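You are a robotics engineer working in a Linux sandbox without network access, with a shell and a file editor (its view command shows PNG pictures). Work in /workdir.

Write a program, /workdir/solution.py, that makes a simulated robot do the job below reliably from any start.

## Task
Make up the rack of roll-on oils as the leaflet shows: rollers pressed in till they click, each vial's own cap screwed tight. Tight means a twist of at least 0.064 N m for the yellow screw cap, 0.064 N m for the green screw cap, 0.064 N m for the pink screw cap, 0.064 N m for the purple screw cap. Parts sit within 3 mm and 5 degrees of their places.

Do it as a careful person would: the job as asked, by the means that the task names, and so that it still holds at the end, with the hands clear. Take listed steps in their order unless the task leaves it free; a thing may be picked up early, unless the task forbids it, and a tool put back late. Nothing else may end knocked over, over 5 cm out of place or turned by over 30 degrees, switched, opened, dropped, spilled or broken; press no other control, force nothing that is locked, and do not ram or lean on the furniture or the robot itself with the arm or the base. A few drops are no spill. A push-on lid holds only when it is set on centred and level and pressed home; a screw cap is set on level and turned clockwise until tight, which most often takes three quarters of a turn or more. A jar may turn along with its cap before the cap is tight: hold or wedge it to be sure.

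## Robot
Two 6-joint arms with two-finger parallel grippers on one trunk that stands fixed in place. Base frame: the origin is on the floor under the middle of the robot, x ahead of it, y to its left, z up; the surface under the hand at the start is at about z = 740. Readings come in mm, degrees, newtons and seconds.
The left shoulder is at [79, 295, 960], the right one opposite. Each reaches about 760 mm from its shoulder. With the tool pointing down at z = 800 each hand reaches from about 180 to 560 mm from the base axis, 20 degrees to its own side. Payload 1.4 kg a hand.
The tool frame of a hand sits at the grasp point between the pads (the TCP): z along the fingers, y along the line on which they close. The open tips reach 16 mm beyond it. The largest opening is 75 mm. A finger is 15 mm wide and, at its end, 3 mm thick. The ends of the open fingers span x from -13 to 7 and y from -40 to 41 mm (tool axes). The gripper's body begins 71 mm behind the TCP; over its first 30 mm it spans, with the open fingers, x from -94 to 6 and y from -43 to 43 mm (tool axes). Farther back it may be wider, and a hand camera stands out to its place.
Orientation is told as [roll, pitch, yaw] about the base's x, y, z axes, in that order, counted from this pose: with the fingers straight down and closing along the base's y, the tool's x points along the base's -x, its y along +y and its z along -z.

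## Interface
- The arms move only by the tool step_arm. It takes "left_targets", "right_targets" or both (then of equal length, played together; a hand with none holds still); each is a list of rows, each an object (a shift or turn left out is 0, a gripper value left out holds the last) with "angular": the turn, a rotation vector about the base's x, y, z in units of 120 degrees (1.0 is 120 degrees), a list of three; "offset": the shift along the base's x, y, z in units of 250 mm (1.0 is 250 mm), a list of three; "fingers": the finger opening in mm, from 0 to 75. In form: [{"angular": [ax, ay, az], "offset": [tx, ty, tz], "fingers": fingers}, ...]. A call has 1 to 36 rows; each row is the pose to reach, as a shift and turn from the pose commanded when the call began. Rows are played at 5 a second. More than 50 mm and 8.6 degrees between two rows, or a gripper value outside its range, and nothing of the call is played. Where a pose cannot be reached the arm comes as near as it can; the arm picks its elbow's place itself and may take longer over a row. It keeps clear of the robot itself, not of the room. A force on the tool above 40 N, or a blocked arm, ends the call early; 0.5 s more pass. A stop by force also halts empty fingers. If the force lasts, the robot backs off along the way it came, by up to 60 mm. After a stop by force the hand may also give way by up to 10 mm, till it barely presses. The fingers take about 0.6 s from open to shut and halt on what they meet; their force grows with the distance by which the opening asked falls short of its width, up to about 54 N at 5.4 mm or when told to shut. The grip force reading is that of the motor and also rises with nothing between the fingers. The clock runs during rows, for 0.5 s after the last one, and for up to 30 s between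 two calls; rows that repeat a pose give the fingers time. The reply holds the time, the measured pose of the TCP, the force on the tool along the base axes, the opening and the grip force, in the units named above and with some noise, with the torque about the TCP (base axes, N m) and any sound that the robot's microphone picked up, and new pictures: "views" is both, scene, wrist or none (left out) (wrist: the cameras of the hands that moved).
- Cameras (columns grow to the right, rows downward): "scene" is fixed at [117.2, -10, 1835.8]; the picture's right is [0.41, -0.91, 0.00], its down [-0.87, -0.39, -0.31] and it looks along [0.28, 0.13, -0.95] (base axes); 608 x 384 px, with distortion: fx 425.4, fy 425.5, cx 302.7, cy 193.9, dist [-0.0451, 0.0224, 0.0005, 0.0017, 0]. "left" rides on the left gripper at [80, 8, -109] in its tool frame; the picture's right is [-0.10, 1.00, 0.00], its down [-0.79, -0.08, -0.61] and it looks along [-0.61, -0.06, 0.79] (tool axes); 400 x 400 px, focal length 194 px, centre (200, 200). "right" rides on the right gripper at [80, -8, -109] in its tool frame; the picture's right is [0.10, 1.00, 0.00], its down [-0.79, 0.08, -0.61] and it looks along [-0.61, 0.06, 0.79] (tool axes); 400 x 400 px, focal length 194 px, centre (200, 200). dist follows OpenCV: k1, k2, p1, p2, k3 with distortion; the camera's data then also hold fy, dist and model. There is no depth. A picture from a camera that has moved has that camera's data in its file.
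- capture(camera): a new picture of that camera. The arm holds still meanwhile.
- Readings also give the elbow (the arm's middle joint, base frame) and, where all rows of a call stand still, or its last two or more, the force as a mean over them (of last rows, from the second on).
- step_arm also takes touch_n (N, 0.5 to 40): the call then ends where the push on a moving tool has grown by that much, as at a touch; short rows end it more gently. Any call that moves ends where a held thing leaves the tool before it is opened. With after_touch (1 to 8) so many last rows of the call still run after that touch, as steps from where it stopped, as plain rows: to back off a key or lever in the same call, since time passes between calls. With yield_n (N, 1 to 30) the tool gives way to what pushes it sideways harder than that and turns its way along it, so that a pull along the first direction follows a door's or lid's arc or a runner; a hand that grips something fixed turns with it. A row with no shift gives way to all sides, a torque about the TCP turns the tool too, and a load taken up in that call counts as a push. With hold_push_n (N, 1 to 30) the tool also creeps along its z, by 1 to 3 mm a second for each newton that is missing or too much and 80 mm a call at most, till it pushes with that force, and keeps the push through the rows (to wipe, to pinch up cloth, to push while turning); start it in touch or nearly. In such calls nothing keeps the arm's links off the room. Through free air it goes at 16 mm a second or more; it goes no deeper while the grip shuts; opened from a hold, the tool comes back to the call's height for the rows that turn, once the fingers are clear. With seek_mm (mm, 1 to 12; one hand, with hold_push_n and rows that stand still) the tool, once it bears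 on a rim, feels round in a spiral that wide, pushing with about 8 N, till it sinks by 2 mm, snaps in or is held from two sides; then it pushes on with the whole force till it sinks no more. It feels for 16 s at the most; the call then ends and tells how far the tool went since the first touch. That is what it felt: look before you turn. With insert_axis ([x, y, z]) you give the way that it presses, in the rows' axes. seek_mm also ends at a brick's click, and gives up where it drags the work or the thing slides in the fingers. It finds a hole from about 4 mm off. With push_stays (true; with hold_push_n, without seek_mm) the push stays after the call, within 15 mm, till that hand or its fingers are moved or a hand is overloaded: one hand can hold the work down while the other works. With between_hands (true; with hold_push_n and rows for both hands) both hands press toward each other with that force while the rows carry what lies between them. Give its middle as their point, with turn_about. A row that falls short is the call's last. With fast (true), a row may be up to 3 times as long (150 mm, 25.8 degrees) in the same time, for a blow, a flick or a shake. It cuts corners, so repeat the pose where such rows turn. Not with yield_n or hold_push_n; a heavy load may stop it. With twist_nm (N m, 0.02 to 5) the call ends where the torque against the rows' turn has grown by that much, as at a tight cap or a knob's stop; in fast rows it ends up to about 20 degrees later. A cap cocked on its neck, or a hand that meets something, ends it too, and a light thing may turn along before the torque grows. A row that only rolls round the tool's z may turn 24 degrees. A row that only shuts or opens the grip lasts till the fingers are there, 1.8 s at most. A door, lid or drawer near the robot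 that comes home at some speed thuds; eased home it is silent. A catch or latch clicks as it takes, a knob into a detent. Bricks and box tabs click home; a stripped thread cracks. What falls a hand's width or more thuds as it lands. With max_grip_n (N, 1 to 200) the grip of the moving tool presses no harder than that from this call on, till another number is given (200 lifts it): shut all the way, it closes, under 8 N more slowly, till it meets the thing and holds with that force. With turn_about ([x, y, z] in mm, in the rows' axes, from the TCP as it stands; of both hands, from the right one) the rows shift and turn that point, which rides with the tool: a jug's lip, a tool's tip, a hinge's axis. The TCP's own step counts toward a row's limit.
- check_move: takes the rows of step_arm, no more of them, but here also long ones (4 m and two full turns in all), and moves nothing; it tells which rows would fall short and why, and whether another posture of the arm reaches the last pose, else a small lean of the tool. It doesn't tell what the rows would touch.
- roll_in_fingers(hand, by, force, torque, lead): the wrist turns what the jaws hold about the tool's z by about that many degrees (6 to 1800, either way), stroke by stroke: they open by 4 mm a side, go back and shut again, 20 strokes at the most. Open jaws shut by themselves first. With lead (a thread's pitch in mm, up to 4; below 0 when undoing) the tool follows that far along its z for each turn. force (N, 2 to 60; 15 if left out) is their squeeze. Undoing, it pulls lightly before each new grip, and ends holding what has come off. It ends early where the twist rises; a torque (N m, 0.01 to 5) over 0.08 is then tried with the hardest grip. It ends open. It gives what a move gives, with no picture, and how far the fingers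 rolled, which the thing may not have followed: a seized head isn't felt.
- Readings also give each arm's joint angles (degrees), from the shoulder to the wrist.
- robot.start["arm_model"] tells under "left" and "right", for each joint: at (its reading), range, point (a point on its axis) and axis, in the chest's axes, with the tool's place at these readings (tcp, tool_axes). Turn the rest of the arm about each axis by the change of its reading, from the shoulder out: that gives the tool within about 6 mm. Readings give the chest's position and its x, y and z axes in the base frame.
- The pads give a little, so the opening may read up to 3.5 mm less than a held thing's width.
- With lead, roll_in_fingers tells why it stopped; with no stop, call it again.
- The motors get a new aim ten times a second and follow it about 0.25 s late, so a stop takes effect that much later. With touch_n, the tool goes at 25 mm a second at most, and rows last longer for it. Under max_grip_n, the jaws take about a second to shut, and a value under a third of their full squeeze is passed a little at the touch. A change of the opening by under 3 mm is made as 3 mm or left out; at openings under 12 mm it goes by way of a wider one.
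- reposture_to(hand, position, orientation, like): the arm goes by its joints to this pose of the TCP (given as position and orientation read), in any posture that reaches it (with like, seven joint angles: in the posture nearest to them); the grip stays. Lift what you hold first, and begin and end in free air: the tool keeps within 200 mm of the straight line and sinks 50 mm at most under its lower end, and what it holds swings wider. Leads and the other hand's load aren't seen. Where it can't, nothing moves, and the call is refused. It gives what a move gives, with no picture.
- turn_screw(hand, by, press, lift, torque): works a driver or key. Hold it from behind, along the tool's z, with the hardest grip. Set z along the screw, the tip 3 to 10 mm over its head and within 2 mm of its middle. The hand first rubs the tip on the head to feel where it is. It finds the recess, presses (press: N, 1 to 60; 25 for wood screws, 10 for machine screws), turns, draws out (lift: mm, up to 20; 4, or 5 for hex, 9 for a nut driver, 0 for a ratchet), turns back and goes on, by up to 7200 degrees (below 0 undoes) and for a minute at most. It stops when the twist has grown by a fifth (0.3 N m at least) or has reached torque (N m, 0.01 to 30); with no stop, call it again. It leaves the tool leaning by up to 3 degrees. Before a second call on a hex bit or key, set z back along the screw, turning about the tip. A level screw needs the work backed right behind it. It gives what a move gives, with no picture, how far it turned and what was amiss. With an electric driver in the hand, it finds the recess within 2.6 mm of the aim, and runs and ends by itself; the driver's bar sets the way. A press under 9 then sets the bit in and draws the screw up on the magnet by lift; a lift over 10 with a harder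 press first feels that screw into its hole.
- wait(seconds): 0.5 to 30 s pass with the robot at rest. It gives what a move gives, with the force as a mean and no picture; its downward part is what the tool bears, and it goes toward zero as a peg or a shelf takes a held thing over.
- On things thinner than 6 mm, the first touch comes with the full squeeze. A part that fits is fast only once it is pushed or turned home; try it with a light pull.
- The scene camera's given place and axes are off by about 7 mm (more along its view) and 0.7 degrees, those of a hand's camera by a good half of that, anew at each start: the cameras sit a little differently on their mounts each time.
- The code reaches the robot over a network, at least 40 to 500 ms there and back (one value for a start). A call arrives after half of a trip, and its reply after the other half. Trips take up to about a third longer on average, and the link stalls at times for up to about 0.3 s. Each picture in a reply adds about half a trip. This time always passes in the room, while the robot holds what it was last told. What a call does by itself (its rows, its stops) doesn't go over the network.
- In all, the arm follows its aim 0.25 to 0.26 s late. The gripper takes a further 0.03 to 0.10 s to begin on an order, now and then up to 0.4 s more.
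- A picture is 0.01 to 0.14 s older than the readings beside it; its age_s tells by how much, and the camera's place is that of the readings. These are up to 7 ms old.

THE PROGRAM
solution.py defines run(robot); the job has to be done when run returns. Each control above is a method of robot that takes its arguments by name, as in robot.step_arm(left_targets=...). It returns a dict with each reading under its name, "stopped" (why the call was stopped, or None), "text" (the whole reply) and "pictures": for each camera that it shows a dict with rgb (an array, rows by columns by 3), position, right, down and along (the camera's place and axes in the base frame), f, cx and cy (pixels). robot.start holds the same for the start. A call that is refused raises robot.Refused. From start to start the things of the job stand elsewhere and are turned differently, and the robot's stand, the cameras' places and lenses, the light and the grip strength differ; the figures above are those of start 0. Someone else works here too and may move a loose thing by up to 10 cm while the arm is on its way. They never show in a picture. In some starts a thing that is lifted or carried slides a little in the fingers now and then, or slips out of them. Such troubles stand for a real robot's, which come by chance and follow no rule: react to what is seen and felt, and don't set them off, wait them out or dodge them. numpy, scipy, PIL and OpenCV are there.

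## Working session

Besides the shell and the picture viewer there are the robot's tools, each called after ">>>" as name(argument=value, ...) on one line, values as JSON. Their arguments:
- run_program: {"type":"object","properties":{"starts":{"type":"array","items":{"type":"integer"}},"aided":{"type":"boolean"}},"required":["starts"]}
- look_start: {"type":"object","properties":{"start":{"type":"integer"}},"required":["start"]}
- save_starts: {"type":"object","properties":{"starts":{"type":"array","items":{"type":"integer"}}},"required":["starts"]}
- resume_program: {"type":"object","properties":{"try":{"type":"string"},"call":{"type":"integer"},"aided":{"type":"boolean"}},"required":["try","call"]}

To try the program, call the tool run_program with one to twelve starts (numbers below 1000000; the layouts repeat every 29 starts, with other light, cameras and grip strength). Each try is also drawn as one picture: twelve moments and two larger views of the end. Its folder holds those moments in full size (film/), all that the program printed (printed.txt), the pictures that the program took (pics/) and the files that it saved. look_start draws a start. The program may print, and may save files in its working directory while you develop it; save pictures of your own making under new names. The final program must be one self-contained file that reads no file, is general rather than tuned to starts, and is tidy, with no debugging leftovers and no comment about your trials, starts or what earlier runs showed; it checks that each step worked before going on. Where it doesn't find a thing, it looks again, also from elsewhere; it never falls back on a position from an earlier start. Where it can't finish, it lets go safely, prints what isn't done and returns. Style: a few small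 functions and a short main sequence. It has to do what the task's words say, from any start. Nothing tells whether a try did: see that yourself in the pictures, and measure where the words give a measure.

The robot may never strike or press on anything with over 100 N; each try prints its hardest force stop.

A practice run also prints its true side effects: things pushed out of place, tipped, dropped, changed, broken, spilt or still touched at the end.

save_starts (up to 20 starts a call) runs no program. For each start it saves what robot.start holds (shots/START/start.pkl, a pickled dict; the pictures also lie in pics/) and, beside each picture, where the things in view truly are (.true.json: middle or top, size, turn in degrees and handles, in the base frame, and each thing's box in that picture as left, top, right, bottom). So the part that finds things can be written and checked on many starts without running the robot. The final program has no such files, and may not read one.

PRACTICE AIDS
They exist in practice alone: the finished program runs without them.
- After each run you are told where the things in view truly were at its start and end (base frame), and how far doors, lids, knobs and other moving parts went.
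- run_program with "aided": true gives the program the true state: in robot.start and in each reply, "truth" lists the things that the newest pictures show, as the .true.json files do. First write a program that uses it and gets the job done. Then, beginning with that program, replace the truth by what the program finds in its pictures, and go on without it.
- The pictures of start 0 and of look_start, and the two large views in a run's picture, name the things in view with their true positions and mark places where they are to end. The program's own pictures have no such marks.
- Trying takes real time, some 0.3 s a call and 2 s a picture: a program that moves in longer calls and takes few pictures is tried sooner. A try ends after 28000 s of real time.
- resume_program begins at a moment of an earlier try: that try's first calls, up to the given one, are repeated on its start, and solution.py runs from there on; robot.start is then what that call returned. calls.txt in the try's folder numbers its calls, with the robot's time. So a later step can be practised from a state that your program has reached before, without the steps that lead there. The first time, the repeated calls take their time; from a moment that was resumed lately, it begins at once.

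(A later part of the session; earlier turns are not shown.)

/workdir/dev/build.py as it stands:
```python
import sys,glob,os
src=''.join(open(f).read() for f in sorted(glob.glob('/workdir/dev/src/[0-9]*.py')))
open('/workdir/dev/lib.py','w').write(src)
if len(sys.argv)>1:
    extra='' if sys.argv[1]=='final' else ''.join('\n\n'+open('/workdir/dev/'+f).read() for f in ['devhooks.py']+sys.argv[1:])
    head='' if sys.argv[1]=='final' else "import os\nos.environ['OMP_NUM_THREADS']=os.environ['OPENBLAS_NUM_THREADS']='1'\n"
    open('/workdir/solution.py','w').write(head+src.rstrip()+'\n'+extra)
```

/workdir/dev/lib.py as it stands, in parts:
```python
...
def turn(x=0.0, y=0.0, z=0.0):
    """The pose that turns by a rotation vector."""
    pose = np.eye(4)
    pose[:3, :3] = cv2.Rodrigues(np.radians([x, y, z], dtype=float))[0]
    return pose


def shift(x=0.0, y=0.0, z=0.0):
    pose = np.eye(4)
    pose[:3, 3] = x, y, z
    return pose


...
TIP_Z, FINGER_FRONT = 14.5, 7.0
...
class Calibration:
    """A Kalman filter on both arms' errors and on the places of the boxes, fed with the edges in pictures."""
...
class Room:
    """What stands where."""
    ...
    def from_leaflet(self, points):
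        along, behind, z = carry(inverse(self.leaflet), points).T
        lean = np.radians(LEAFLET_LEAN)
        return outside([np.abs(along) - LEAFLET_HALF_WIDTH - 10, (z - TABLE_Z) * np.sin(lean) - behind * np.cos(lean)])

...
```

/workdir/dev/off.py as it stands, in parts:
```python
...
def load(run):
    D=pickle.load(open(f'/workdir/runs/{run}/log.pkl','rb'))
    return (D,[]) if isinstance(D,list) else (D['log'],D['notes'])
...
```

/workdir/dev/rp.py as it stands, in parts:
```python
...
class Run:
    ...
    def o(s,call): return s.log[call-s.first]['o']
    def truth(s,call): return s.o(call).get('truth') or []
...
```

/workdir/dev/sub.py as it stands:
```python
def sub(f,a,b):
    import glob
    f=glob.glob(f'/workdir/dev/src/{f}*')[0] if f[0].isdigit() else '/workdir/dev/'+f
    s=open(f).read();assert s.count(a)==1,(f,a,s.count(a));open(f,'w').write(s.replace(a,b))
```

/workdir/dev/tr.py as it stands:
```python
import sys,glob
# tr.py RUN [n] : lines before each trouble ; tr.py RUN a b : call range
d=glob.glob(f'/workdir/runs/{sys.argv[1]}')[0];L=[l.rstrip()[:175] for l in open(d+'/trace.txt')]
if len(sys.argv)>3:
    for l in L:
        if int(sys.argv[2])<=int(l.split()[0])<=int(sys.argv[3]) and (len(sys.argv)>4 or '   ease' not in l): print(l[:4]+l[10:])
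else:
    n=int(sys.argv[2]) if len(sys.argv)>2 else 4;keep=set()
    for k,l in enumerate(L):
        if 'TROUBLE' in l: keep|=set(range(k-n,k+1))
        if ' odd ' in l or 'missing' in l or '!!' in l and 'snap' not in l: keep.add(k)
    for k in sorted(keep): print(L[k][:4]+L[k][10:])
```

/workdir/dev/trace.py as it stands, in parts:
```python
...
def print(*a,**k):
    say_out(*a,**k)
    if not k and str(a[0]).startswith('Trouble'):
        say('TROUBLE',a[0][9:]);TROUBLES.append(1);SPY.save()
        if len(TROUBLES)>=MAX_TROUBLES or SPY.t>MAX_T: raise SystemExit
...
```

```bash
cd /workdir/dev; cat > t86.py <<'EOF'
from rp import *
R=Run('037_start130')
for j in range(194,207):
    e=R.log[j];o=e['o']
    if 'right_position' in o:
        t=o['text'];print(j,e['name'],e['args'],o['right_position'],o['right_orientation'],o['right_joint angles'],o['right_grip_width'],o.get('heard'))
        if j in(200,201): print(t[:900])
EOF
python3 t86.py | cut -c1-900; python3 tr.py 037_start130 190 203 x; grep -n -B3 -A1 reposture ../runs/038_start1010/calls.txt | sed -n 8,40p
```

```text
194 step_arm {} [438.3, 112.5, 867.0] [1.4, -27.8, 45.0] [47.2, 54.3, 0.0, 52.6, 45.2, 89.6, 1.9] 15.3 None
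195 step_arm {} [440.5, 112.6, 856.2] [1.3, -28.2, 45.0] [47.1, 54.6, 0.0, 54.6, 42.5, 89.7, 1.8] 15.3 None
196 step_arm {} [438.4, 112.9, 853.1] [1.4, -27.8, 45.1] [47.2, 54.9, 0.0, 54.8, 42.5, 89.6, 1.9] 15.3 None
197 step_arm {} [436.8, 112.0, 850.3] [1.5, -27.1, 45.1] [47.3, 55.3, 0.0, 54.4, 43.2, 89.5, 2.0] 15.3 None
198 step_arm {} [435.7, 111.3, 847.6] [1.5, -26.7, 45.0] [47.3, 55.4, 0.0, 54.8, 43.1, 89.5, 2.0] 15.3 snap
199 step_arm {} [436.3, 111.3, 847.5] [1.4, -26.5, 45.0] [47.3, 55.8, 0.0, 53.9, 43.7, 89.6, 2.0] 15.3 None
200 step_arm {} [439.6, 112.0, 853.9] [1.5, -27.9, 44.8] [47.1, 54.7, 0.0, 54.9, 42.4, 89.6, 2.1] 15.3 None
time_s: 471.9
left_position: [230.8, 493.0, 959.5]
left_orientation: [1.3, 2.9, 47.4]
left_ft_force: [0.4, 0.1, 0.4]
left_wrist_torque: [-0.02, 0.0, 0.0]
left_grip_width: 74.5
left_grip_force: 0.2
left_joint angles: [-47.6, 9.3, 0.0, 99.8, 73.8, 91.4, -0.1]
left_elbow: [102.0, 345.9, 1220.9]
right_position: [439.6, 112.0, 853.9]
right_orientation: [1.5, -27.9, 44.8]
right_ft_force: [2.5, 3.0, 3.6]
right_wrist_torque: [-0.01, 0.03, 0.0]
right_grip_width: 15.3
right_grip_force: 28.3
right_joint angles: [47.1, 54.7, 0.0, 54.9, 42.4, 89.6, 2.1]
right_elbow: [219.9, -128.0, 1113.0]
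right joints allow a turn about the tool's z of: [120.0, -120.0]
chest position: [0.1, 0.0, 959.9]
chest axes: [[1.0, 0.0, 0.0], [0.0, 1.0, 0.0], [0.0, 0.0, 1.0]]
201 step_arm {'max_grip_n': 200} [439.6, 113.2, 854.8] [1.5, -28.1, 44.8] [47.2, 54.7, 0.0, 54.8, 42.3, 89.6, 2.1] 27.5 None
time_s: 473.6
left_position: [230.9, 492.9, 959.5]
left_orientation: [1.3, 2.9, 47.4]
left_ft_force: [0.0, 0.8, -0.3]
left_mean force: [-0.15, 0.26, -0.25]
left_wrist_torque: [0.04, -0.03, 0.0]
left_grip_width: 74.5
left_grip_force: 0.0
left_joint angles: [-47.6, 9.3, 0.0, 99.8, 73.8, 91.4, -0.1]
left_elbow: [102.0, 345.9, 1220.9]
right_position: [439.6, 113.2, 854.8]
right_orientation: [1.5, -28.1, 44.8]
right_ft_force: [0.7, -0.7, -0.2]
right_mean force: [-0.06, -0.4, 0.0]
right_wrist_torque: [-0.02, 0.0, -0.01]
right_grip_width: 27.5
right_grip_force: 0.0
right_joint angles: [47.2, 54.7, 0.0, 54.8, 42.3, 89.6, 2.1]
right_elbow: [220.0, -127.2, 1113.0]
right hand out of reach, approached as far as the arm can: row 1 (row 1: the arm can't take that pose from this posture; short by 0.0 mm and 4.0 degrees)
right joints allow a turn about the tool's z of: [120.0, -120.0]
chest position: [0
202 step_arm {} [439.5, 113.2, 854.7] [1.5, -28.1, 44.8] [47.2, 54.7, 0.0, 54.8, 42.3, 89.6, 2.1] 27.5 None
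203 step_arm {'max_grip_n': 200} [439.5, 113.2, 854.7] [1.5, -28.1, 44.8] [47.2, 54.7, 0.0, 54.9, 42.3, 89.6, 2.1] 27.5 None
204 reposture_to {'hand': 'left', 'position': [231.20000000000005, 493.29999999999995, 959.1999999999999], 'orientation': [1.3999999999999952, 2.7999999999999843, 47.4]} [439.5, 113.2, 854.6] [1.5, -28.1, 44.8] [47.2, 54.7, 0.0, 54.9, 42.3, 89.6, 2.1] 27.5 None
205 step_arm {} [439.5, 113.1, 854.6] [1.5, -28.1, 44.8] [47.2, 54.7, 0.0, 54.9, 42.3, 89.6, 2.1] 27.5 None
206 step_arm {'max_grip_n': 200} [438.7, 112.6, 852.4] [1.4, -28.0, 44.8] [47.2, 54.7, 0.0, 55.3, 42.0, 89.7, 2.1] 39.4 None
 191     ease [442.8 104.8 859.6] off [-0.3  0.4 -0.4] [0.  0.1 0.1]
 192     ease [442.8 104.8 847.6] off [3.4 2.3 7.3] [ 0.9 -0.9 -0. ]
 194     ease [440.3 100.4 859.6] off [-0.5  0.2 -0.1] [-0.   0.   0.1]
 195     ease [440.3 100.4 847.6] off [1.7 0.1 1. ] [ 0.2 -0.3  0. ]
 196     press 8 off [-0.3  0.4 -1. ] F [-0.5  1.2  7.2]
 197     press 15 off [-1.9 -0.6 -3.7] F [-1.5 -1.4 13.3]
 198    !! snap None
 198     press 21 off [-2.9 -1.3 -6.3] F [-0.8  0.2 19.1]
 199     press 26 off [-2.3 -1.3 -6.3] F [-1.1 -1.5 19.4]
 200     press 3.5 off [ 0.8 -0.5 -0.2] F [2.5 3.  3.6]
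 200   release roller [446.  104.8 819.8]
 201 TROUBLE the right arm was stopped: out of reach.
8:8 11.1 s reposture_to
9-9 14.4 s step_arm
--
281-281 668.3 s step_arm
282-282 670.1 s step_arm
283-283 671.6 s step_arm
284:284 672.6 s reposture_to
285-285 674.4 s step_arm
286-286 676.1 s step_arm
287-287 678.7 s step_arm
288:288 679.8 s reposture_to
289-289 685.8 s step_arm
--
322-322 749.2 s capture
323-323 751.5 s step_arm
324-324 752.9 s step_arm
325:325 753.9 s reposture_to
326-326 755.8 s step_arm
327-327 757.4 s step_arm
328-328 759.7 s step_arm
329:329 760.7 s reposture_to
330-330 766.0 s step_arm
```

```bash
cd /workdir/dev; python3 tr.py 037_start137 76 128 | cut -c1-150; cat > t87.py <<'EOF'
from rp import *
R=Run('037_start137')
for j in range(76,125):
    for t in R.truth(j):
        if 'vial' in t['name'] and j in (79,83,90,92,94,96,98): print(j,t['name'],t['centre'],t['tilt'])
EOF
python3 t87.py | sort -k2,2 -s | uniq -f1 | head -20
```

```text
  76   locate green vial [412. 294. 786.] T0 | true T0 err [-0.5 -0.5  0. ] q 0.77
  78   locate green vial [412. 294. 786.] T0 | true T0 err [-0.5 -0.5  0. ] q 0.83
  83   load 27.0 true-est in tool [-0.9 -0.1 -0. ] T1/1
  83   pick opening 27.0 true-est in tool [-0.9 -0.1 -0. ] T1/1
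  84    !! None stopped in row 8 (left hand): the held thing left the tool; the commanded pose is now the measured one
  84 TROUBLE the left arm was stopped: stopped in row 8 (left hand): the held thing left the tool; the commanded pose is now the measured one.
 119 SURVEY {'block': [561.0, -198.0, 90.0], 'base': [446.0, 31.0, 270.0], 'board': [507.0, 30.0, -90.0]}
 119   rack ['vial', '', '', '']
 119   look round green vial T 90
 126   locate green vial [473. 233. 764.] T90 | true T91 err [-0.9  0.4  0.5] q 0.92
 126 plan green vial left lean 100 cost 1  -> [320. 137. 754.] T90
 128   locate green vial [473. 233. 764.] T90 | true T91 err [-0.9  0.5  0.5] q 0.88
79 green oil vial [409.0, 294.0, 786.0] 0
83 green oil vial [406.0, 294.0, 827.0] 1
90 green oil vial [471.0, 232.0, 763.0] 91
79 pink oil vial [586.0, 283.0, 786.0] 0
79 purple oil vial [394.0, 217.0, 786.0] 0
79 yellow oil vial [446.0, 114.0, 792.0] 0
```

```bash
cd /workdir/dev; cat > t88.py <<'EOF'
from rp import *
for d in sorted(glob.glob('../runs/'+sys.argv[1]+'_start*')):
    R=Run(os.path.basename(d));lines=open(d+'/trace.txt').read().splitlines()
    S=[(int(l.split()[0]),l.split('STEP ')[1]) for l in lines if 'STEP' in l]
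    def base(c0,c1):
        for c in range(c0,c1,1 if c1>c0 else -1):
            if c in R.N:
                T=[t for t in R.truth(c) if 'bamboo' in t['name']]
                if T: return np.array([*T[0]['centre'][:2],T[0]['yaw']])
    b0=base(0,60);out=[]
    for c,s in S:
        if s.endswith('yellow'): out.append((base(c,c+60)-b0).astype(int).tolist())
    out.append((base(len(R.log)-1,0)-b0).astype(int).tolist())
    print(d.split('start')[1],b0,out)
EOF
python3 t88.py 037; python3 t88.py 034; python3 - <<'EOF'
import json,glob
f=glob.glob('/workdir/shots/0/**/*scene*.true.json',recursive=True)+glob.glob('/workdir/pics/*scene*.true.json')
print(f[:1]); 
d=json.load(open(f[0])); print(type(d)); print(str(d)[:900])
EOF
```

```text
130 [445.  80. -90.] [[1, 1, 0], [0, 1, 0], [1, 1, 0], [2, 1, -1]]
131 [445.  80. -90.] [[1, 1, 0], [1, 1, 0], [1, 1, 0], [2, 2, -1]]
132 [445.  30. -90.] [[1, 1, 0], [1, 1, 0], [1, 1, 0], [1, 3, -1]]
134 [445. 130. -90.] [[0, 1, 0], [0, 1, 0], [1, 1, 0], [2, 3, -1]]
135 [434. 128. -82.] [[1, 1, 0], [1, 1, 0], [1, 1, 0], [2, 2, -1]]
136 [444.  87. -91.] [[1, 0, 0], [1, 0, 0], [1, 0, 0], [1, 1, -1]]
137 [445.  30. -90.] [[0, 1, 0], [0, 1, 0], [1, 1, 0], [1, 2, -1]]
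138 [445. 180. -90.] [[-1, 1, -1], [-2, 1, -1], [-1, 1, -1], [-1, 2, -1]]
140 [495.  30. -90.] [[2, 1, 0], [2, 1, 0], [2, 1, 0], [2, 2, -1]]
141 [495.  30. -90.] [[1, 1, 0], [1, 1, 0], [1, 1, 0], [1, 3, -2]]
142 [445.  80. -90.] [[1, 1, 0], [1, 1, 0], [1, 1, 0], [1, 2, -1]]
147 [445.  80. -90.] [[0, 0, 0], [0, 0, 0], [0, 1, 0], [1, 2, -1]]
116 [445. 180. -90.] [[1, 1, 0], [1, 1, 0], [1, 1, 0], [2, 2, -1]]
117 [445.  30. -90.] [[0, 1, 0], [1, 1, 0], [1, 1, 0], [2, 1, -1]]
118 [445.  80. -90.] [[0, 0, 0], [0, 0, 0], [0, 0, 0], [1, 3, -1]]
121 [445. -20. -90.] [[0, -1, 0], [0, -1, 0], [0, 0, 0], [2, 2, -1]]
123 [499.  82. -91.] [[0, 1, 0], [0, 1, 0], [1, 0, 0], [2, 0, -1]]
124 [458.  70. -92.] [[0, 1, 0], [0, 1, 0], [0, 1, 0], [2, 2, -1]]
125 [445.  80. -90.] [[0, 1, 0], [0, 1, 0], [1, 1, 0], [2, 2, -1]]
126 [445. 180. -90.] [[0, 1, 0], [0, 1, 0], [1, 1, 0], [2, 1, -1]]
128 [445.  80. -90.] [[1, 1, 0], [1, 1, 0], [1, 1, 0], [2, 2, -1]]
129 [445.  80. -90.] [[0, 0, 0], [0, 0, 0], [0, 0, 0], [1, 2, -1]]
130 [445.  80. -90.] [[0, 1, 0], [0, 1, 0], [1, 1, 0], [1, 1, -1]]
143 [495.  30. -90.] [[1, 1, 0], [1, 1, 0], [2, 1, 0], [2, 2, -1]]
['/workdir/shots/0/pics/000_scene.true.json']
<class 'dict'>
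{'time_s': 0.0, 'things': [{'name': 'bamboo base', 'centre': [445.0, 180.0, 763.0], 'size': [238.0, 56.0, 28.0], 'yaw': -90.0, 'tilt': 0, 'foot_top_z': [749.0, 777.0], 'box': [249, 171, 327, 215]}, {'name': 'hole plate', 'centre': [545.0, 190.0, 756.0], 'size': [226.0, 46.0, 14.0], 'yaw': -90.0, 'tilt': 0, 'foot_top_z': [749.0, 763.0], 'box': [252, 132, 334, 177]}, {'name': 'yellow oil vial', 'centre': [449.0, 343.0, 786.0], 'size': [29.0, 29.0, 74.0], 'yaw': 5.0, 'tilt': 0, 'foot_top_z': [749.0, 823.0]}, {'name': 'green oil vial', 'centre': [436.0, 510.0, 786.0], 'size': [29.0, 29.0, 74.0], 'yaw': 180.0, 'tilt': 0, 'foot_top_z': [749.0, 823.0], 'box': [160, 130, 174, 148]}, {'name': 'pink oil vial', 'centre': [560.0, 422.0, 786.0], 'size': [29.0, 29.0, 74.0], 'yaw': -50.0, 'tilt': 0, 'foot_top_z': [749.0, 823.0], 'box': [211, 103, 225, 122]}, {'name': 'purple oil vial', 'centre': [345.0
```

View /workdir/start0/pics/000_scene.png

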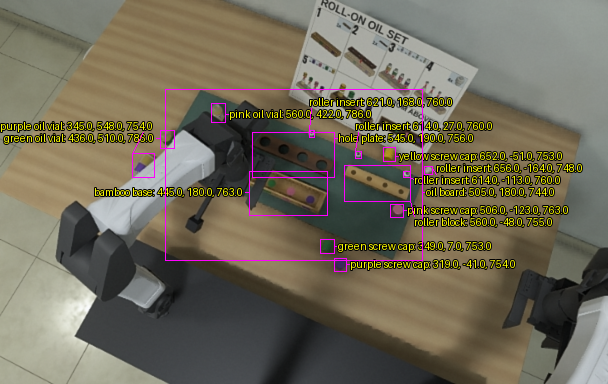

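```bash
cd /workdir/dev; cat > ed4.py <<'EOF'
from sub import sub
sub('60_', """        self.leaflet = shift(x=760) @ turn(z=-90)
""", """        self.leaflet = OUT_OF_THE_WAY
""")
sub('60_', """PAD_END = TIP_Z + 2.4
""", """OUT_OF_THE_WAY = shift(y=9999)
PAD_END = TIP_Z + 2.4
""")
sub('70_', """        self.refused, self.load, self.busy, self.failures, self.unsure = robot.Refused, None, None, 0, True
""", """        self.mishaps = (Trouble, robot.Refused, ValueError)
        self.load, self.busy, self.failures, self.unsure = None, None, 0, True
""")
sub('70_', "with suppress(Trouble, self.refused):", "with suppress(*self.mishaps):")
sub('80_', "except (Trouble, bench.refused) as trouble:", "except bench.mishaps as trouble:")
EOF
python3 ed4.py; grep -n "refused" src/*.py trace.py; python3 build.py trace.py; python3 - <<'EOF'
import sys; sys.path.insert(0,'/workdir/dev')
from lib import *
r=Room(Calibration()); print(r.from_leaflet(np.array([[500,0,900.],[700,600,750],[100,-600,1200]])))
EOF
cp -r src src_039
```

```text
[8188.19534713 7624.95187246 8845.15233943]
```

>>> run_program(starts=[2027,2028,2029,2030,2031,2032,2033,2034,2035,2036,2037,2038], aided=true)

```text
start 2027: the program ran to its end; ended at 1597 s after 690 calls; force stops 0; side effects: none; picture: runs/039_start2027/film.png
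truly, at the start (base frame, mm): bamboo base middle [445.0, 80.0, 763.0], turned -90.0 degrees; hole plate middle [592.0, 125.0, 756.0], turned 82.0 degrees; yellow oil vial middle [454.0, 383.0, 786.0], turned -129.0 degrees; green oil vial middle [514.0, 185.0, 786.0], turned -111.0 degrees; pink oil vial middle [612.0, 363.0, 786.0], turned 28.0 degrees; purple oil vial middle [504.0, 235.0, 786.0], turned 8.0 degrees; roller insert middle [535.0, -45.0, 760.0], turned 82.0 degrees; yellow screw cap middle [494.0, -136.0, 763.0], turned 92.0 degrees; roller insert middle [598.0, -40.0, 760.0], turned -78.0 degrees; green screw cap middle [522.0, 73.0, 763.0], turned -116.0 degrees; roller insert middle [519.0, 143.0, 760.0], turned -76.0 degrees; pink screw cap middle [425.0, -100.0, 763.0], turned -90.0 degrees; roller insert middle [487.0, -219.0, 760.0], turned -17.0 degrees; purple screw cap middle [425.0, -214.0, 763.0], turned 41.0 degrees; oil board middle [505.0, 80.0, 744.0], turned -90.0 degrees
truly, at the end (base frame, mm): bamboo base middle [438.0, 81.0, 763.0], turned -92.0 degrees; hole plate middle [437.0, 82.0, 778.0], turned 88.0 degrees; yellow oil vial middle [439.0, 166.0, 792.0], turned 12.0 degrees; green oil vial middle [438.0, 111.0, 792.0], turned 45.0 degrees; pink oil vial middle [436.0, 55.0, 792.0], turned -138.0 degrees; purple oil vial middle [434.0, -2.0, 792.0], turned 146.0 degrees; yellow screw cap middle [439.0, 166.0, 833.0], turned 144.0 degrees; roller insert middle [434.0, -2.0, 832.0], turned 101.0 degrees; green screw cap middle [438.0, 111.0, 833.0], turned -140.0 degrees; pink screw cap middle [436.0, 55.0, 833.0], turned -93.0 degrees; purple screw cap middle [434.0, -2.0, 833.0], turned 52.0 degrees; oil board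 middle [505.0, 80.0, 744.0], turned -90.0 degrees
Trouble: the left arm was stopped: stopped in row 5 (left hand): the held thing left the tool; the commanded pose is now the measured one.
Trouble: the plate does not drop into the base.
Trouble: the left arm was stopped: stopped in row 5 (left hand): the held thing left the tool; the commanded pose is now the measured one.
The rack is made up.
calls 690 t 1597 cpu 110 MB 457

start 2028: the program ran to its end; ended at 1552 s after 672 calls; force stops 0; side effects: none; picture: runs/039_start2028/film.png
truly, at the start (base frame, mm): bamboo base middle [495.0, 30.0, 763.0], turned -90.0 degrees; hole plate middle [595.0, 40.0, 756.0], turned -90.0 degrees; yellow oil vial middle [515.0, 280.0, 786.0], turned 75.0 degrees; green oil vial middle [465.0, 265.0, 786.0], turned 125.0 degrees; pink oil vial middle [597.0, 351.0, 786.0], turned -167.0 degrees; purple oil vial middle [460.0, 188.0, 786.0], turned 46.0 degrees; roller insert middle [698.0, -39.0, 751.0], turned 179.0 degrees; yellow screw cap middle [538.0, -167.0, 763.0], turned 99.0 degrees; roller insert middle [655.0, 51.0, 760.0], turned -175.0 degrees; green screw cap middle [475.0, -132.0, 763.0], turned 64.0 degrees; roller insert middle [424.0, -120.0, 748.0], turned -179.0 degrees; pink screw cap middle [661.0, -308.0, 763.0], turned -89.0 degrees; roller insert middle [507.0, -350.0, 748.0], turned -70.0 degrees; purple screw cap middle [444.0, -263.0, 763.0], turned 60.0 degrees; oil board middle [555.0, 30.0, 744.0], turned -90.0 degrees
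truly, at the end (base frame, mm): bamboo base middle [498.0, 33.0, 763.0], turned -91.0 degrees; hole plate middle [498.0, 32.0, 778.0], turned -91.0 degrees; yellow oil vial middle [498.0, 117.0, 792.0], turned -126.0 degrees; green oil vial middle [498.0, 60.0, 792.0], turned -174.0 degrees; pink oil vial middle [498.0, 4.0, 792.0], turned 159.0 degrees; purple oil vial middle [496.0, -52.0, 792.0], turned -135.0 degrees; roller insert middle [496.0, -52.0, 832.0], turned 42.0 degrees; yellow screw cap middle [498.0, 117.0, 833.0], turned 153.0 degrees; green screw cap middle [498.0, 60.0, 833.0], turned 23.0 degrees; pink screw cap middle [498.0, 4.0, 833.0], turned 161.0 degrees; purple screw cap middle [496.0, -52.0, 833.0], turned 119.0 degrees; oil board middle [555.0, 30.0, 744.0], turned -90.0 degrees
The rack is made up.
calls 672 t 1552 cpu 97 MB 457

start 2029: the program ran to its end; ended at 1254 s after 556 calls; force stops 0; side effects: none; picture: runs/039_start2029/film.png
truly, at the start (base frame, mm): bamboo base middle [445.0, 30.0, 763.0], turned -90.0 degrees; hole plate middle [545.0, 40.0, 756.0], turned -90.0 degrees; yellow oil vial middle [525.0, 210.0, 786.0], turned -90.0 degrees; green oil vial middle [411.0, 339.0, 786.0], turned -59.0 degrees; pink oil vial middle [600.0, 328.0, 786.0], turned -46.0 degrees; purple oil vial middle [420.0, 206.0, 786.0], turned -40.0 degrees; roller insert middle [618.0, -87.0, 760.0], turned 93.0 degrees; yellow screw cap middle [606.0, -308.0, 763.0], turned -82.0 degrees; roller insert middle [646.0, -4.0, 751.0], turned -80.0 degrees; green screw cap middle [499.0, -285.0, 763.0], turned 17.0 degrees; roller insert middle [388.0, -128.0, 760.0], turned 17.0 degrees; pink screw cap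 middle [451.0, -155.0, 763.0], turned -93.0 degrees; roller insert middle [622.0, -235.0, 760.0], turned -133.0 degrees; purple screw cap middle [307.0, -231.0, 754.0], turned -36.0 degrees; oil board middle [505.0, 30.0, 744.0], turned -90.0 degrees; roller block middle [560.0, -198.0, 755.0], turned -90.0 degrees
truly, at the end (base frame, mm): bamboo base middle [447.0, 32.0, 763.0], turned -91.0 degrees; hole plate middle [448.0, 32.0, 778.0], turned -91.0 degrees; yellow oil vial middle [449.0, 117.0, 792.0], turned 77.0 degrees; green oil vial middle [448.0, 61.0, 792.0], turned 81.0 degrees; pink oil vial middle [447.0, 4.0, 792.0], turned 51.0 degrees; purple oil vial middle [446.0, -51.0, 792.0], turned 85.0 degrees; yellow screw cap middle [449.0, 117.0, 833.0], turned -38.0 degrees; roller insert middle [446.0, -51.0, 832.0], turned 36.0 degrees; green screw cap middle [448.0, 61.0, 833.0], turned 61.0 degrees; pink screw cap middle [447.0, 4.0, 833.0], turned -96.0 degrees; purple screw cap middle [446.0, -51.0, 833.0], turned -69.0 degrees; oil board middle [505.0, 30.0, 744.0], turned -90.0 degrees; roller block middle [560.0, -198.0, 755.0], turned -90.0 degrees
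Trouble: the pink cap is no longer where it was.
The rack is made up.
calls 556 t 1254 cpu 69 MB 457

start 2030: the program ran to its end; ended at 1916 s after 726 calls; force stops 0; side effects: none; picture: runs/039_start2030/film.png
truly, at the start (base frame, mm): bamboo base middle [445.0, 180.0, 763.0], turned -90.0 degrees; hole plate middle [545.0, 190.0, 756.0], turned -90.0 degrees; yellow oil vial middle [449.0, 343.0, 786.0], turned 5.0 degrees; green oil vial middle [436.0, 510.0, 786.0], turned 180.0 degrees; pink oil vial middle [560.0, 422.0, 786.0], turned -50.0 degrees; purple oil vial middle [345.0, 548.0, 754.0], turned -92.0 degrees; roller insert middle [614.0, 27.0, 760.0], turned 141.0 degrees; yellow screw cap middle [652.0, -51.0, 753.0], turned -89.0 degrees; roller insert middle [621.0, 168.0, 760.0], turned -127.0 degrees; green screw cap middle [349.0, 7.0, 753.0], turned 92.0 degrees; roller insert middle [614.0, -113.0, 760.0], turned -22.0 degrees; pink screw cap middle [506.0, -123.0, 763.0], turned 4.0 degrees; roller insert middle [656.0, -164.0, 748.0], turned 71.0 degrees; purple screw cap middle [319.0, -41.0, 754.0], turned 16.0 degrees; oil board middle [505.0, 180.0, 744.0], turned -90.0 degrees
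truly, at the end (base frame, mm): bamboo base middle [448.0, 181.0, 763.0], turned -91.0 degrees; hole plate middle [447.0, 182.0, 778.0], turned -91.0 degrees; yellow oil vial middle [448.0, 267.0, 792.0], turned 169.0 degrees; green oil vial middle [447.0, 210.0, 792.0], turned -48.0 degrees; pink oil vial middle [446.0, 155.0, 792.0], turned 76.0 degrees; purple oil vial middle [445.0, 99.0, 792.0], turned -102.0 degrees; yellow screw cap middle [448.0, 267.0, 833.0], turned 82.0 degrees; green screw cap middle [447.0, 210.0, 833.0], turned -25.0 degrees; pink screw cap middle [446.0, 155.0, 833.0], turned 31.0 degrees; purple screw cap middle [445.0, 99.0, 833.0], turned 23.0 degrees; oil board middle [505.0, 180.0, 744.0], turned -90.0 degrees
Trouble: the green cap is no longer where it was.
The rack is made up.
calls 726 t 1916 cpu 118 MB 457

start 2031: the program ran to its end; ended at 1400 s after 624 calls; force stops 0; side effects: none; picture: runs/039_start2031/film.png
truly, at the start (base frame, mm): bamboo base middle [445.0, 30.0, 763.0], turned -90.0 degrees; hole plate middle [569.0, 37.0, 756.0], turned 91.0 degrees; yellow oil vial middle [409.0, 338.0, 786.0], turned 146.0 degrees; green oil vial middle [429.0, 266.0, 786.0], turned 86.0 degrees; pink oil vial middle [498.0, 257.0, 786.0], turned -155.0 degrees; purple oil vial middle [457.0, 184.0, 786.0], turned -178.0 degrees; roller insert middle [566.0, 177.0, 760.0], turned 138.0 degrees; yellow screw cap middle [657.0, -264.0, 753.0], turned -80.0 degrees; roller insert middle [646.0, 35.0, 751.0], turned -116.0 degrees; green screw cap middle [348.0, -157.0, 753.0], turned 101.0 degrees; roller insert middle [509.0, -146.0, 760.0], turned 33.0 degrees; pink screw cap middle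 [353.0, 164.0, 753.0], turned -96.0 degrees; roller insert middle [503.0, -282.0, 760.0], turned -168.0 degrees; purple screw cap middle [373.0, -331.0, 753.0], turned 143.0 degrees; roller block middle [560.0, -198.0, 755.0], turned -90.0 degrees; oil board middle [505.0, 30.0, 744.0], turned -90.0 degrees
truly, at the end (base frame, mm): bamboo base middle [447.0, 32.0, 763.0], turned -92.0 degrees; hole plate middle [446.0, 33.0, 778.0], turned 88.0 degrees; yellow oil vial middle [449.0, 117.0, 792.0], turned -54.0 degrees; green oil vial middle [447.0, 61.0, 792.0], turned -115.0 degrees; pink oil vial middle [445.0, 4.0, 792.0], turned -67.0 degrees; purple oil vial middle [443.0, -51.0, 792.0], turned -76.0 degrees; yellow screw cap middle [449.0, 117.0, 833.0], turned 27.0 degrees; green screw cap middle [447.0, 61.0, 833.0], turned -58.0 degrees; pink screw cap middle [445.0, 4.0, 833.0], turned 37.0 degrees; purple screw cap middle [443.0, -51.0, 833.0], turned 130.0 degrees; roller block middle [560.0, -198.0, 755.0], turned -90.0 degrees; oil board middle [505.0, 30.0, 744.0], turned -90.0 degrees
The rack is made up.
calls 624 t 1400 cpu 99 MB 457

start 2032: the program ran to its end; ended at 1301 s after 588 calls; force stops 0; side effects: none; picture: runs/039_start2032/film.png
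truly, at the start (base frame, mm): bamboo base middle [445.0, 80.0, 763.0], turned -90.0 degrees; hole plate middle [545.0, 90.0, 756.0], turned -90.0 degrees; yellow oil vial middle [457.0, 285.0, 786.0], turned -123.0 degrees; green oil vial middle [397.0, 307.0, 786.0], turned -122.0 degrees; pink oil vial middle [619.0, 328.0, 786.0], turned -16.0 degrees; purple oil vial middle [390.0, 359.0, 786.0], turned 102.0 degrees; roller insert middle [612.0, 43.0, 760.0], turned 67.0 degrees; yellow screw cap middle [460.0, -177.0, 763.0], turned 11.0 degrees; roller insert middle [648.0, -70.0, 751.0], turned -179.0 degrees; green screw cap middle [659.0, -231.0, 753.0], turned -86.0 degrees; roller insert middle [479.0, -119.0, 760.0], turned -173.0 degrees; pink screw cap middle [506.0, -231.0, 763.0], turned -34.0 degrees; roller insert middle [640.0, -146.0, 748.0], turned 75.0 degrees; purple screw cap middle [302.0, -128.0, 754.0], turned 56.0 degrees; oil board middle [505.0, 80.0, 744.0], turned -90.0 degrees; oil leaflet middle [773.0, 143.0, 873.0], turned -91.0 degrees
truly, at the end (base frame, mm): bamboo base middle [446.0, 82.0, 763.0], turned -91.0 degrees; hole plate middle [446.0, 83.0, 778.0], turned -91.0 degrees; yellow oil vial middle [447.0, 168.0, 792.0], turned 11.0 degrees; green oil vial middle [446.0, 111.0, 792.0], turned -3.0 degrees; pink oil vial middle [447.0, 56.0, 792.0], turned 122.0 degrees; purple oil vial middle [445.0, 0.0, 792.0], turned -143.0 degrees; yellow screw cap middle [447.0, 168.0, 833.0], turned 48.0 degrees; green screw cap middle [446.0, 111.0, 833.0], turned -13.0 degrees; pink screw cap middle [447.0, 56.0, 833.0], turned -20.0 degrees; purple screw cap middle [445.0, 0.0, 833.0], turned 55.0 degrees; oil board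 middle [505.0, 80.0, 744.0], turned -90.0 degrees; oil leaflet middle [773.0, 143.0, 873.0], turned -91.0 degrees
The rack is made up.
calls 588 t 1301 cpu 88 MB 482

start 2033: the program ran to its end; ended at 1497 s after 622 calls; force stops 0; side effects: none; picture: runs/039_start2033/film.png
truly, at the start (base frame, mm): bamboo base middle [441.0, 169.0, 763.0], turned 100.0 degrees; hole plate middle [545.0, 190.0, 756.0], turned -90.0 degrees; yellow oil vial middle [342.0, 391.0, 754.0], turned -89.0 degrees; green oil vial middle [456.0, 518.0, 786.0], turned 36.0 degrees; pink oil vial middle [604.0, 452.0, 786.0], turned -60.0 degrees; purple oil vial middle [339.0, 287.0, 754.0], turned 95.0 degrees; roller insert middle [668.0, -8.0, 748.0], turned 37.0 degrees; yellow screw cap middle [652.0, -159.0, 753.0], turned 76.0 degrees; roller insert middle [602.0, 203.0, 760.0], turned 161.0 degrees; green screw cap middle [490.0, 5.0, 763.0], turned -90.0 degrees; roller insert middle [488.0, -128.0, 760.0], turned -176.0 degrees; pink screw cap middle [413.0, 0.0, 763.0], turned -135.0 degrees; roller insert middle [634.0, -97.0, 751.0], turned 94.0 degrees; purple screw cap middle [380.0, -205.0, 754.0], turned 33.0 degrees; oil board middle [505.0, 180.0, 744.0], turned -90.0 degrees; roller block middle [560.0, -48.0, 755.0], turned -90.0 degrees
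truly, at the end (base frame, mm): bamboo base middle [442.0, 171.0, 763.0], turned 99.0 degrees; hole plate middle [442.0, 171.0, 778.0], turned -81.0 degrees; yellow oil vial middle [455.0, 89.0, 792.0], turned -49.0 degrees; green oil vial middle [446.0, 144.0, 792.0], turned 180.0 degrees; pink oil vial middle [437.0, 200.0, 792.0], turned 68.0 degrees; purple oil vial middle [427.0, 255.0, 792.0], turned 134.0 degrees; yellow screw cap middle [455.0, 89.0, 833.0], turned 158.0 degrees; green screw cap middle [446.0, 144.0, 833.0], turned -74.0 degrees; pink screw cap middle [437.0, 200.0, 833.0], turned -135.0 degrees; purple screw cap middle [427.0, 255.0, 833.0], turned 63.0 degrees; oil board middle [505.0, 180.0, 744.0], turned -90.0 degrees; roller block middle [560.0, -48.0, 755.0], turned -90.0 degrees
The rack is made up.
calls 622 t 1497 cpu 100 MB 457

start 2034: the program ran to its end; ended at 1704 s after 753 calls; force stops 0; side effects: none; picture: runs/039_start2034/film.png
truly, at the start (base frame, mm): bamboo base middle [452.0, 197.0, 763.0], turned 103.0 degrees; hole plate middle [584.0, 273.0, 756.0], turned -86.0 degrees; yellow oil vial middle [339.0, 457.0, 754.0], turned 90.0 degrees; green oil vial middle [436.0, 378.0, 786.0], turned 12.0 degrees; pink oil vial middle [532.0, 548.0, 777.0], turned -10.0 degrees; purple oil vial middle [419.0, 515.0, 786.0], turned 175.0 degrees; roller insert middle [514.0, 10.0, 758.0], turned -137.0 degrees; yellow screw cap middle [521.0, -192.0, 753.0], turned -166.0 degrees; roller insert middle [606.0, -18.0, 760.0], turned 81.0 degrees; green screw cap middle [465.0, -111.0, 763.0], turned 10.0 degrees; roller insert middle [651.0, -47.0, 748.0], turned -113.0 degrees; pink screw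 cap middle [505.0, -64.0, 763.0], turned -47.0 degrees; roller insert middle [461.0, -43.0, 760.0], turned -81.0 degrees; purple screw cap middle [333.0, -23.0, 754.0], turned -145.0 degrees
truly, at the end (base frame, mm): bamboo base middle [454.0, 198.0, 763.0], turned 102.0 degrees; hole plate middle [453.0, 199.0, 778.0], turned -78.0 degrees; green oil vial middle [459.0, 172.0, 792.0], turned 170.0 degrees; pink oil vial middle [447.0, 227.0, 792.0], turned 135.0 degrees; purple oil vial middle [434.0, 282.0, 792.0], turned -33.0 degrees; yellow screw cap middle [471.0, 117.0, 833.0], turned 36.0 degrees; green screw cap middle [459.0, 172.0, 833.0], turned 38.0 degrees; pink screw cap middle [447.0, 227.0, 833.0], turned -18.0 degrees; purple screw cap middle [434.0, 282.0, 833.0], turned -92.0 degrees
Trouble: the roller is no longer where it was.
Trouble: the roller has slid in the fingers.
The rack is made up.
calls 753 t 1704 cpu 130 MB 501

start 2035: the program ran to its end; ended at 1455 s after 615 calls; force stops 0; side effects: none; picture: runs/039_start2035/film.png
truly, at the start (base frame, mm): bamboo base middle [445.0, -20.0, 763.0], turned -90.0 degrees; hole plate middle [545.0, -10.0, 756.0], turned -90.0 degrees; yellow oil vial middle [479.0, 193.0, 786.0], turned -89.0 degrees; green oil vial middle [400.0, 194.0, 786.0], turned -77.0 degrees; pink oil vial middle [554.0, 255.0, 786.0], turned 4.0 degrees; purple oil vial middle [340.0, -32.0, 754.0], turned -90.0 degrees; roller insert middle [644.0, -145.0, 751.0], turned 65.0 degrees; yellow screw cap middle [465.0, -288.0, 763.0], turned 43.0 degrees; roller insert middle [610.0, -114.0, 760.0], turned 89.0 degrees; green screw cap middle [386.0, -196.0, 763.0], turned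 113.0 degrees; roller insert middle [591.0, -313.0, 760.0], turned 56.0 degrees; pink screw cap middle [442.0, -195.0, 763.0], turned 38.0 degrees; roller insert middle [516.0, -199.0, 760.0], turned 78.0 degrees; purple screw cap middle [444.0, -342.0, 763.0], turned 60.0 degrees; oil board middle [505.0, -20.0, 744.0], turned -90.0 degrees; roller block middle [560.0, -248.0, 755.0], turned -90.0 degrees
truly, at the end (base frame, mm): bamboo base middle [446.0, -19.0, 763.0], turned -91.0 degrees; hole plate middle [445.0, -19.0, 778.0], turned -91.0 degrees; yellow oil vial middle [447.0, 65.0, 792.0], turned 80.0 degrees; green oil vial middle [447.0, 8.0, 792.0], turned 53.0 degrees; pink oil vial middle [446.0, -47.0, 792.0], turned 122.0 degrees; purple oil vial middle [443.0, -102.0, 792.0], turned 90.0 degrees; yellow screw cap middle [447.0, 65.0, 833.0], turned 92.0 degrees; green screw cap middle [447.0, 8.0, 833.0], turned 113.0 degrees; roller insert middle [447.0, 8.0, 832.0], turned -110.0 degrees; pink screw cap middle [446.0, -47.0, 833.0], turned 29.0 degrees; purple screw cap middle [443.0, -102.0, 833.0], turned 76.0 degrees; oil board middle [505.0, -20.0, 744.0], turned -90.0 degrees; roller block middle [560.0, -248.0, 755.0], turned -90.0 degrees
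Trouble: the fingers did not close on the roller.
The rack is made up.
calls 615 t 1455 cpu 89 MB 530

start 2036: the program ran to its end; ended at 1394 s after 647 calls; force stops 0; side effects: none; picture: runs/039_start2036/film.png
truly, at the start (base frame, mm): bamboo base middle [395.0, 86.0, 763.0], turned 104.0 degrees; hole plate middle [545.0, -10.0, 756.0], turned -90.0 degrees; yellow oil vial middle [510.0, 157.0, 786.0], turned -78.0 degrees; green oil vial middle [476.0, 245.0, 786.0], turned 12.0 degrees; pink oil vial middle [562.0, 219.0, 786.0], turned 92.0 degrees; purple oil vial middle [427.0, 362.0, 754.0], turned 2.0 degrees; roller insert middle [599.0, -128.0, 760.0], turned 159.0 degrees; yellow screw cap middle [502.0, -329.0, 763.0], turned 45.0 degrees; roller insert middle [602.0, 81.0, 760.0], turned -103.0 degrees; green screw cap middle [552.0, -389.0, 753.0], turned 0.0 degrees; roller insert middle [475.0, -262.0, 760.0], turned 89.0 degrees; pink screw cap middle [651.0, -292.0, 753.0], turned -92.0 degrees; roller insert middle [400.0, -201.0, 760.0], turned 156.0 degrees; purple screw cap middle [288.0, -303.0, 754.0], turned 95.0 degrees; oil board middle [505.0, -20.0, 744.0], turned -90.0 degrees; roller block middle [560.0, -248.0, 755.0], turned -90.0 degrees
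truly, at the end (base frame, mm): bamboo base middle [421.0, 84.0, 763.0], turned 93.0 degrees; hole plate middle [421.0, 84.0, 778.0], turned -87.0 degrees; yellow oil vial middle [425.0, 1.0, 792.0], turned 52.0 degrees; green oil vial middle [422.0, 57.0, 792.0], turned 143.0 degrees; pink oil vial middle [419.0, 113.0, 792.0], turned -91.0 degrees; purple oil vial middle [416.0, 169.0, 792.0], turned 134.0 degrees; yellow screw cap middle [425.0, 1.0, 833.0], turned 70.0 degrees; green screw cap middle [422.0, 57.0, 833.0], turned 61.0 degrees; pink screw cap middle [419.0, 113.0, 833.0], turned 82.0 degrees; purple screw cap middle [416.0, 169.0, 833.0], turned 150.0 degrees; oil board middle [505.0, -20.0, 744.0], turned -90.0 degrees; roller block middle [560.0, -248.0, 755.0], turned -90.0 degrees
Trouble: the green cap is no longer where it was.
The rack is made up.
calls 647 t 1394 cpu 106 MB 457

start 2037: the program ran to its end; ended at 1518 s after 636 calls; force stops 0; side effects: none; picture: runs/039_start2037/film.png
truly, at the start (base frame, mm): bamboo base middle [499.0, 82.0, 763.0], turned -91.0 degrees; hole plate middle [599.0, 90.0, 756.0], turned -91.0 degrees; yellow oil vial middle [452.0, 378.0, 786.0], turned 143.0 degrees; green oil vial middle [451.0, 311.0, 786.0], turned 105.0 degrees; pink oil vial middle [678.0, 384.0, 786.0], turned -91.0 degrees; purple oil vial middle [446.0, 255.0, 786.0], turned -144.0 degrees; roller insert middle [664.0, 11.0, 760.0], turned 155.0 degrees; yellow screw cap middle [530.0, -148.0, 763.0], turned -26.0 degrees; roller insert middle [692.0, 125.0, 748.0], turned -48.0 degrees; green screw cap middle [668.0, -207.0, 763.0], turned 111.0 degrees; roller insert middle [545.0, -92.0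, 760.0], turned -108.0 degrees; pink screw cap middle [539.0, -239.0, 763.0], turned -57.0 degrees; roller insert middle [487.0, -69.0, 760.0], turned -127.0 degrees; purple screw cap middle [452.0, -208.0, 763.0], turned 58.0 degrees; oil board middle [559.0, 81.0, 744.0], turned -91.0 degrees
truly, at the end (base frame, mm): bamboo base middle [501.0, 82.0, 763.0], turned -92.0 degrees; hole plate middle [501.0, 82.0, 778.0], turned -92.0 degrees; yellow oil vial middle [503.0, 167.0, 792.0], turned -92.0 degrees; green oil vial middle [501.0, 111.0, 792.0], turned -114.0 degrees; pink oil vial middle [500.0, 55.0, 792.0], turned 103.0 degrees; purple oil vial middle [497.0, -2.0, 792.0], turned 44.0 degrees; yellow screw cap middle [503.0, 167.0, 833.0], turned -22.0 degrees; roller insert middle [497.0, -2.0, 832.0], turned -175.0 degrees; green screw cap middle [501.0, 111.0, 833.0], turned 147.0 degrees; pink screw cap middle [500.0, 55.0, 833.0], turned 31.0 degrees; purple screw cap middle [497.0, -2.0, 833.0], turned 126.0 degrees; oil board middle [559.0, 81.0, 744.0], turned -91.0 degrees
The rack is made up.
calls 636 t 1518 cpu 88 MB 457

start 2038: the program ran to its end; ended at 1584 s after 671 calls; force stops 0; side effects: none; picture: runs/039_start2038/film.png
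truly, at the start (base frame, mm): bamboo base middle [458.0, 70.0, 763.0], turned -92.0 degrees; hole plate middle [558.0, 77.0, 756.0], turned -92.0 degrees; yellow oil vial middle [352.0, 270.0, 754.0], turned 88.0 degrees; green oil vial middle [478.0, 398.0, 786.0], turned -16.0 degrees; pink oil vial middle [623.0, 337.0, 786.0], turned -150.0 degrees; purple oil vial middle [450.0, 322.0, 786.0], turned 147.0 degrees; roller insert middle [529.0, -88.0, 757.0], turned 88.0 degrees; yellow screw cap middle [496.0, -253.0, 763.0], turned -98.0 degrees; roller insert middle [610.0, 42.0, 760.0], turned -89.0 degrees; green screw cap middle [500.0, -139.0, 763.0], turned 26.0 degrees; roller insert middle [397.0, -89.0, 760.0], turned 81.0 degrees; pink screw cap middle [498.0, -82.0, 763.0], turned -120.0 degrees; roller insert middle [470.0, -203.0, 760.0], turned 53.0 degrees; purple screw cap middle [319.0, -165.0, 754.0], turned 178.0 degrees; roller block middle [565.0, -161.0, 755.0], turned -92.0 degrees; oil board middle [518.0, 68.0, 744.0], turned -92.0 degrees
truly, at the end (base frame, mm): bamboo base middle [460.0, 71.0, 763.0], turned -93.0 degrees; hole plate middle [461.0, 70.0, 778.0], turned -93.0 degrees; yellow oil vial middle [464.0, 155.0, 792.0], turned 152.0 degrees; green oil vial middle [461.0, 99.0, 792.0], turned 94.0 degrees; pink oil vial middle [459.0, 43.0, 792.0], turned 22.0 degrees; purple oil vial middle [456.0, -13.0, 792.0], turned -135.0 degrees; yellow screw cap middle [464.0, 155.0, 833.0], turned -44.0 degrees; roller insert middle [456.0, -13.0, 832.0], turned 41.0 degrees; green screw cap middle [461.0, 99.0, 833.0], turned 54.0 degrees; pink screw cap middle [459.0, 43.0, 833.0], turned -92.0 degrees; purple screw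 cap middle [456.0, -13.0, 833.0], turned 106.0 degrees; roller block middle [565.0, -161.0, 755.0], turned -92.0 degrees; oil board middle [518.0, 68.0, 744.0], turned -92.0 degrees
The rack is made up.
calls 671 t 1584 cpu 117 MB 483
```

```bash
cd /workdir/dev; python3 audit.py 039; python3 tr.py 039_start2027 30 175 | cut -c1-140 | grep -v "look base" | head -70
```

```text
2027 [(540, 4), (540, 4), (540, 4), (539, 4)] [832, 832, 832, 832]
2028 [(540, 4), (540, 4), (540, 4), (540, 4)] [832, 832, 832, 832]
2029 [(540, 4), (540, 4), (540, 4), (540, 4)] [832, 832, 832, 832]
2030 [(541, 4), (540, 4), (540, 4), (540, 4)] [832, 832, 832, 832]
2031 [(540, 4), (540, 4), (541, 4), (541, 4)] [832, 832, 832, 832]
2032 [(541, 4), (540, 4), (540, 4), (540, 4)] [832, 832, 832, 832]
2033 [(539, 4), (539, 4), (539, 4), (539, 4)] [832, 832, 832, 832]
2034 [(540, 4), (541, 4), (540, 4), (540, 4)] [832, 832, 832, 832]
2035 [(540, 4), (540, 4), (539, 4), (540, 4)] [832, 832, 832, 832]
2036 [(540, 4), (540, 4), (541, 4), (540, 4)] [832, 832, 832, 832]
2037 [(540, 4), (540, 4), (540, 4), (540, 4)] [832, 832, 832, 832]
2038 [(539, 4), (541, 4), (541, 4), (541, 4)] [832, 832, 832]
  37 SURVEY {'board': [506.0, 79.0, -90.0], 'base': [446.0, 79.0, 270.0], 'block': [561.0, -150.0, 90.0], 'plate': [595.0, 124.0, 83.0]}
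  37 STEP seat_plate
  37 plan plate left lean 25 cost 0  -> goal
  40   locate plate [594. 124. 756.] T0 | true T0 err [-0.5  0.4  0. ] [54. 24.]
  42   locate plate [594. 124. 756.] T0 | true T0 err [-0.3 -0.3  0. ] [39. 21.]
  47   load 24.5 true-est in tool [ 0.4 -0.8  0.4] T1/1
  47   pick opening 24.5 true-est in tool [ 0.4 -0.8  0.4] T1/1
  48    !! thud stopped in row 5 (left hand): the held thing left the tool; the commanded pose is now the measured one
  48 TROUBLE the left arm was stopped: stopped in row 5 (left hand): the held thing left the tool; the commanded pose is now the measured on
  84 SURVEY {'board': [506.0, 79.0, -90.0], 'base': [446.0, 79.0, 270.0], 'block': [561.0, -150.0, 90.0], 'plate': [579.0, 106.0, 84.0]}
  84 plan plate left lean 20 cost 0  -> goal
  87   locate plate [579. 107. 756.] T0 | true T0 err [-0.7  0.1 -0. ] [72. 26.]
  89   locate plate [579. 107. 756.] T0 | true T0 err [-0.5  0.3  0. ] [59. 20.]
  94   load 24.5 true-est in tool [-1.1  1.4  0.9] T1/1
  94   pick opening 24.5 true-est in tool [-1.1  1.4  0.9] T1/1
  96   load 24.5 true-est in tool [1.1 1.2 5.3] T5/0
  98   load 24.5 true-est in tool [1.5 0.6 5.3] T5/0
  98   AIM ERROR plate [-0.7 -0.1] z -5.5 target [1.1 0.7]
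 103   load 24.5 true-est in tool [1.5 1.  4.4] T1/1
 105   load 24.5 true-est in tool [1.7 1.3 4. ] T0/0
 105   AIM ERROR plate [-1.5  0.2] z -4.4 target [1.4 1.1]
 110   load 24.5 true-est in tool [1.8 0.2 3.5] T1/1
 112   load 24.5 true-est in tool [ 1.8 -0.   3.7] T0/0
 112   AIM ERROR plate [-1.3 -0. ] z -4.1 target [0.8 0. ]
 117   load 24.5 true-est in tool [1.8 0.2 3.4] T1/1
 119   load 24.5 true-est in tool [1.2 0.7 3.4] T1/0
 119   AIM ERROR plate [-1.5 -0.6] z -3.7 target [1.6 1.3]
 122 TROUBLE the plate does not drop into the base.
 130   release plate [577.7 107.4 752.7]
 157 SURVEY {'board': [505.0, 79.0, -90.0], 'base': [437.0, 79.0, 269.0], 'block': [561.0, -149.0, 90.0], 'plate': [576.0, 107.0, 84.0]}
 157 plan plate left lean 20 cost 0  -> goal
 160   locate plate [576. 108. 756.] T0 | true T0 err [-1.1  0.9  0. ] [72. 26.]
 162   locate plate [576. 108. 756.] T0 | true T0 err [-0.8  1.5 -0. ] [60. 20.]
 167   load 24.5 true-est in tool [-1.3  0.3  0.3] T1/1
 167   pick opening 24.5 true-est in tool [-1.3  0.3  0.3] T1/1
 169   load 24.5 true-est in tool [-2.5  0.6 -0.1] T0/0
 171   load 24.5 true-est in tool [-2.1 -0.5 -0.3] T1/0
 171   AIM ERROR plate [ 0.2 -0.8] z 0.9 target [1.7 0.2]
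 173   release plate [437.6  79.3 770.7]
 175 STEP rack_vial yellow
 175 plan yellow vial left lean 10 cost 0  -> goal
```

```bash
cd /workdir/dev; for s in 2029 2030 2034 2035 2036; do echo == $s; python3 tr.py 039_start$s 3 | cut -c1-140; done
```

```text
== 2029
 382 plan pink cap right lean 15 cost 0  -> goal
 385   locate pink cap [ 451. -156.  764.] T0 | true T0 err [-0.7  0.1  0.5] q 0.97
 387   locate pink cap [ 451. -156.  764.] T0 | true T0 err [28.4 49.   0.5] q -0.79
 387 TROUBLE the pink cap is no longer where it was.
== 2030
 444 STEP screw_cap green
 444   look round green cap T 90
 451   locate green cap [350.   6. 753.] T90 | true T0 err [30.7 48.  -1. ] purple screw cap q -0.59
 451 TROUBLE the green cap is no longer where it was.
== 2034
 224 plan roller right lean 55 cost 0  -> [420. -20. 749.] T0
 226   locate roller [420. -20. 757.] T90 | true T90 err [ 0.1 -1.1  0.4] q 0.14
 228   locate roller [420. -20. 757.] T90 | true T90 err [-32.9  35.8   0.4] q -0.58
 228 TROUBLE the roller is no longer where it was.
 298     ease [411.3 -11.3 768.5] off [-0.5  0.6  0.9] [ 0.1 -0.   0.1]
 301   load 15.6 true-est in tool [ 1.2 -2.   0.7] T86/90
 301   pick opening 15.6 true-est in tool [ 1.2 -2.   0.7] T86/90
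 301 TROUBLE the roller has slid in the fingers.
 337   odd roller [657. -46. 749.] T135 | true T90 err [ 1.7 -0.3  1.2]
== 2035
 261   look base [66. 25.] err [-1.3  0.3]
 262     ease [ 445.1 -105.7  849.4] off [ 0.6 -0.8 -0.5] [0.  0.2 0.1]
 263     ease [ 445.1 -105.7  852.9] off [-0.2 -0.5 -0.8] [0.  0.1 0.1]
 264 TROUBLE the fingers did not close on the roller.
== 2036
 349 plan green cap right lean 90 cost 0  -> [ 320. -114.  753.] T90
 351   locate green cap [ 552. -389.  753.] T90 | true T89 err [-0.5 -0.9  0. ] q 0.53
 353   locate green cap [ 552. -389.  753.] T90 | true T90 err [62.5 17.   0. ] q -0.79
 353 TROUBLE the green cap is no longer where it was.
```

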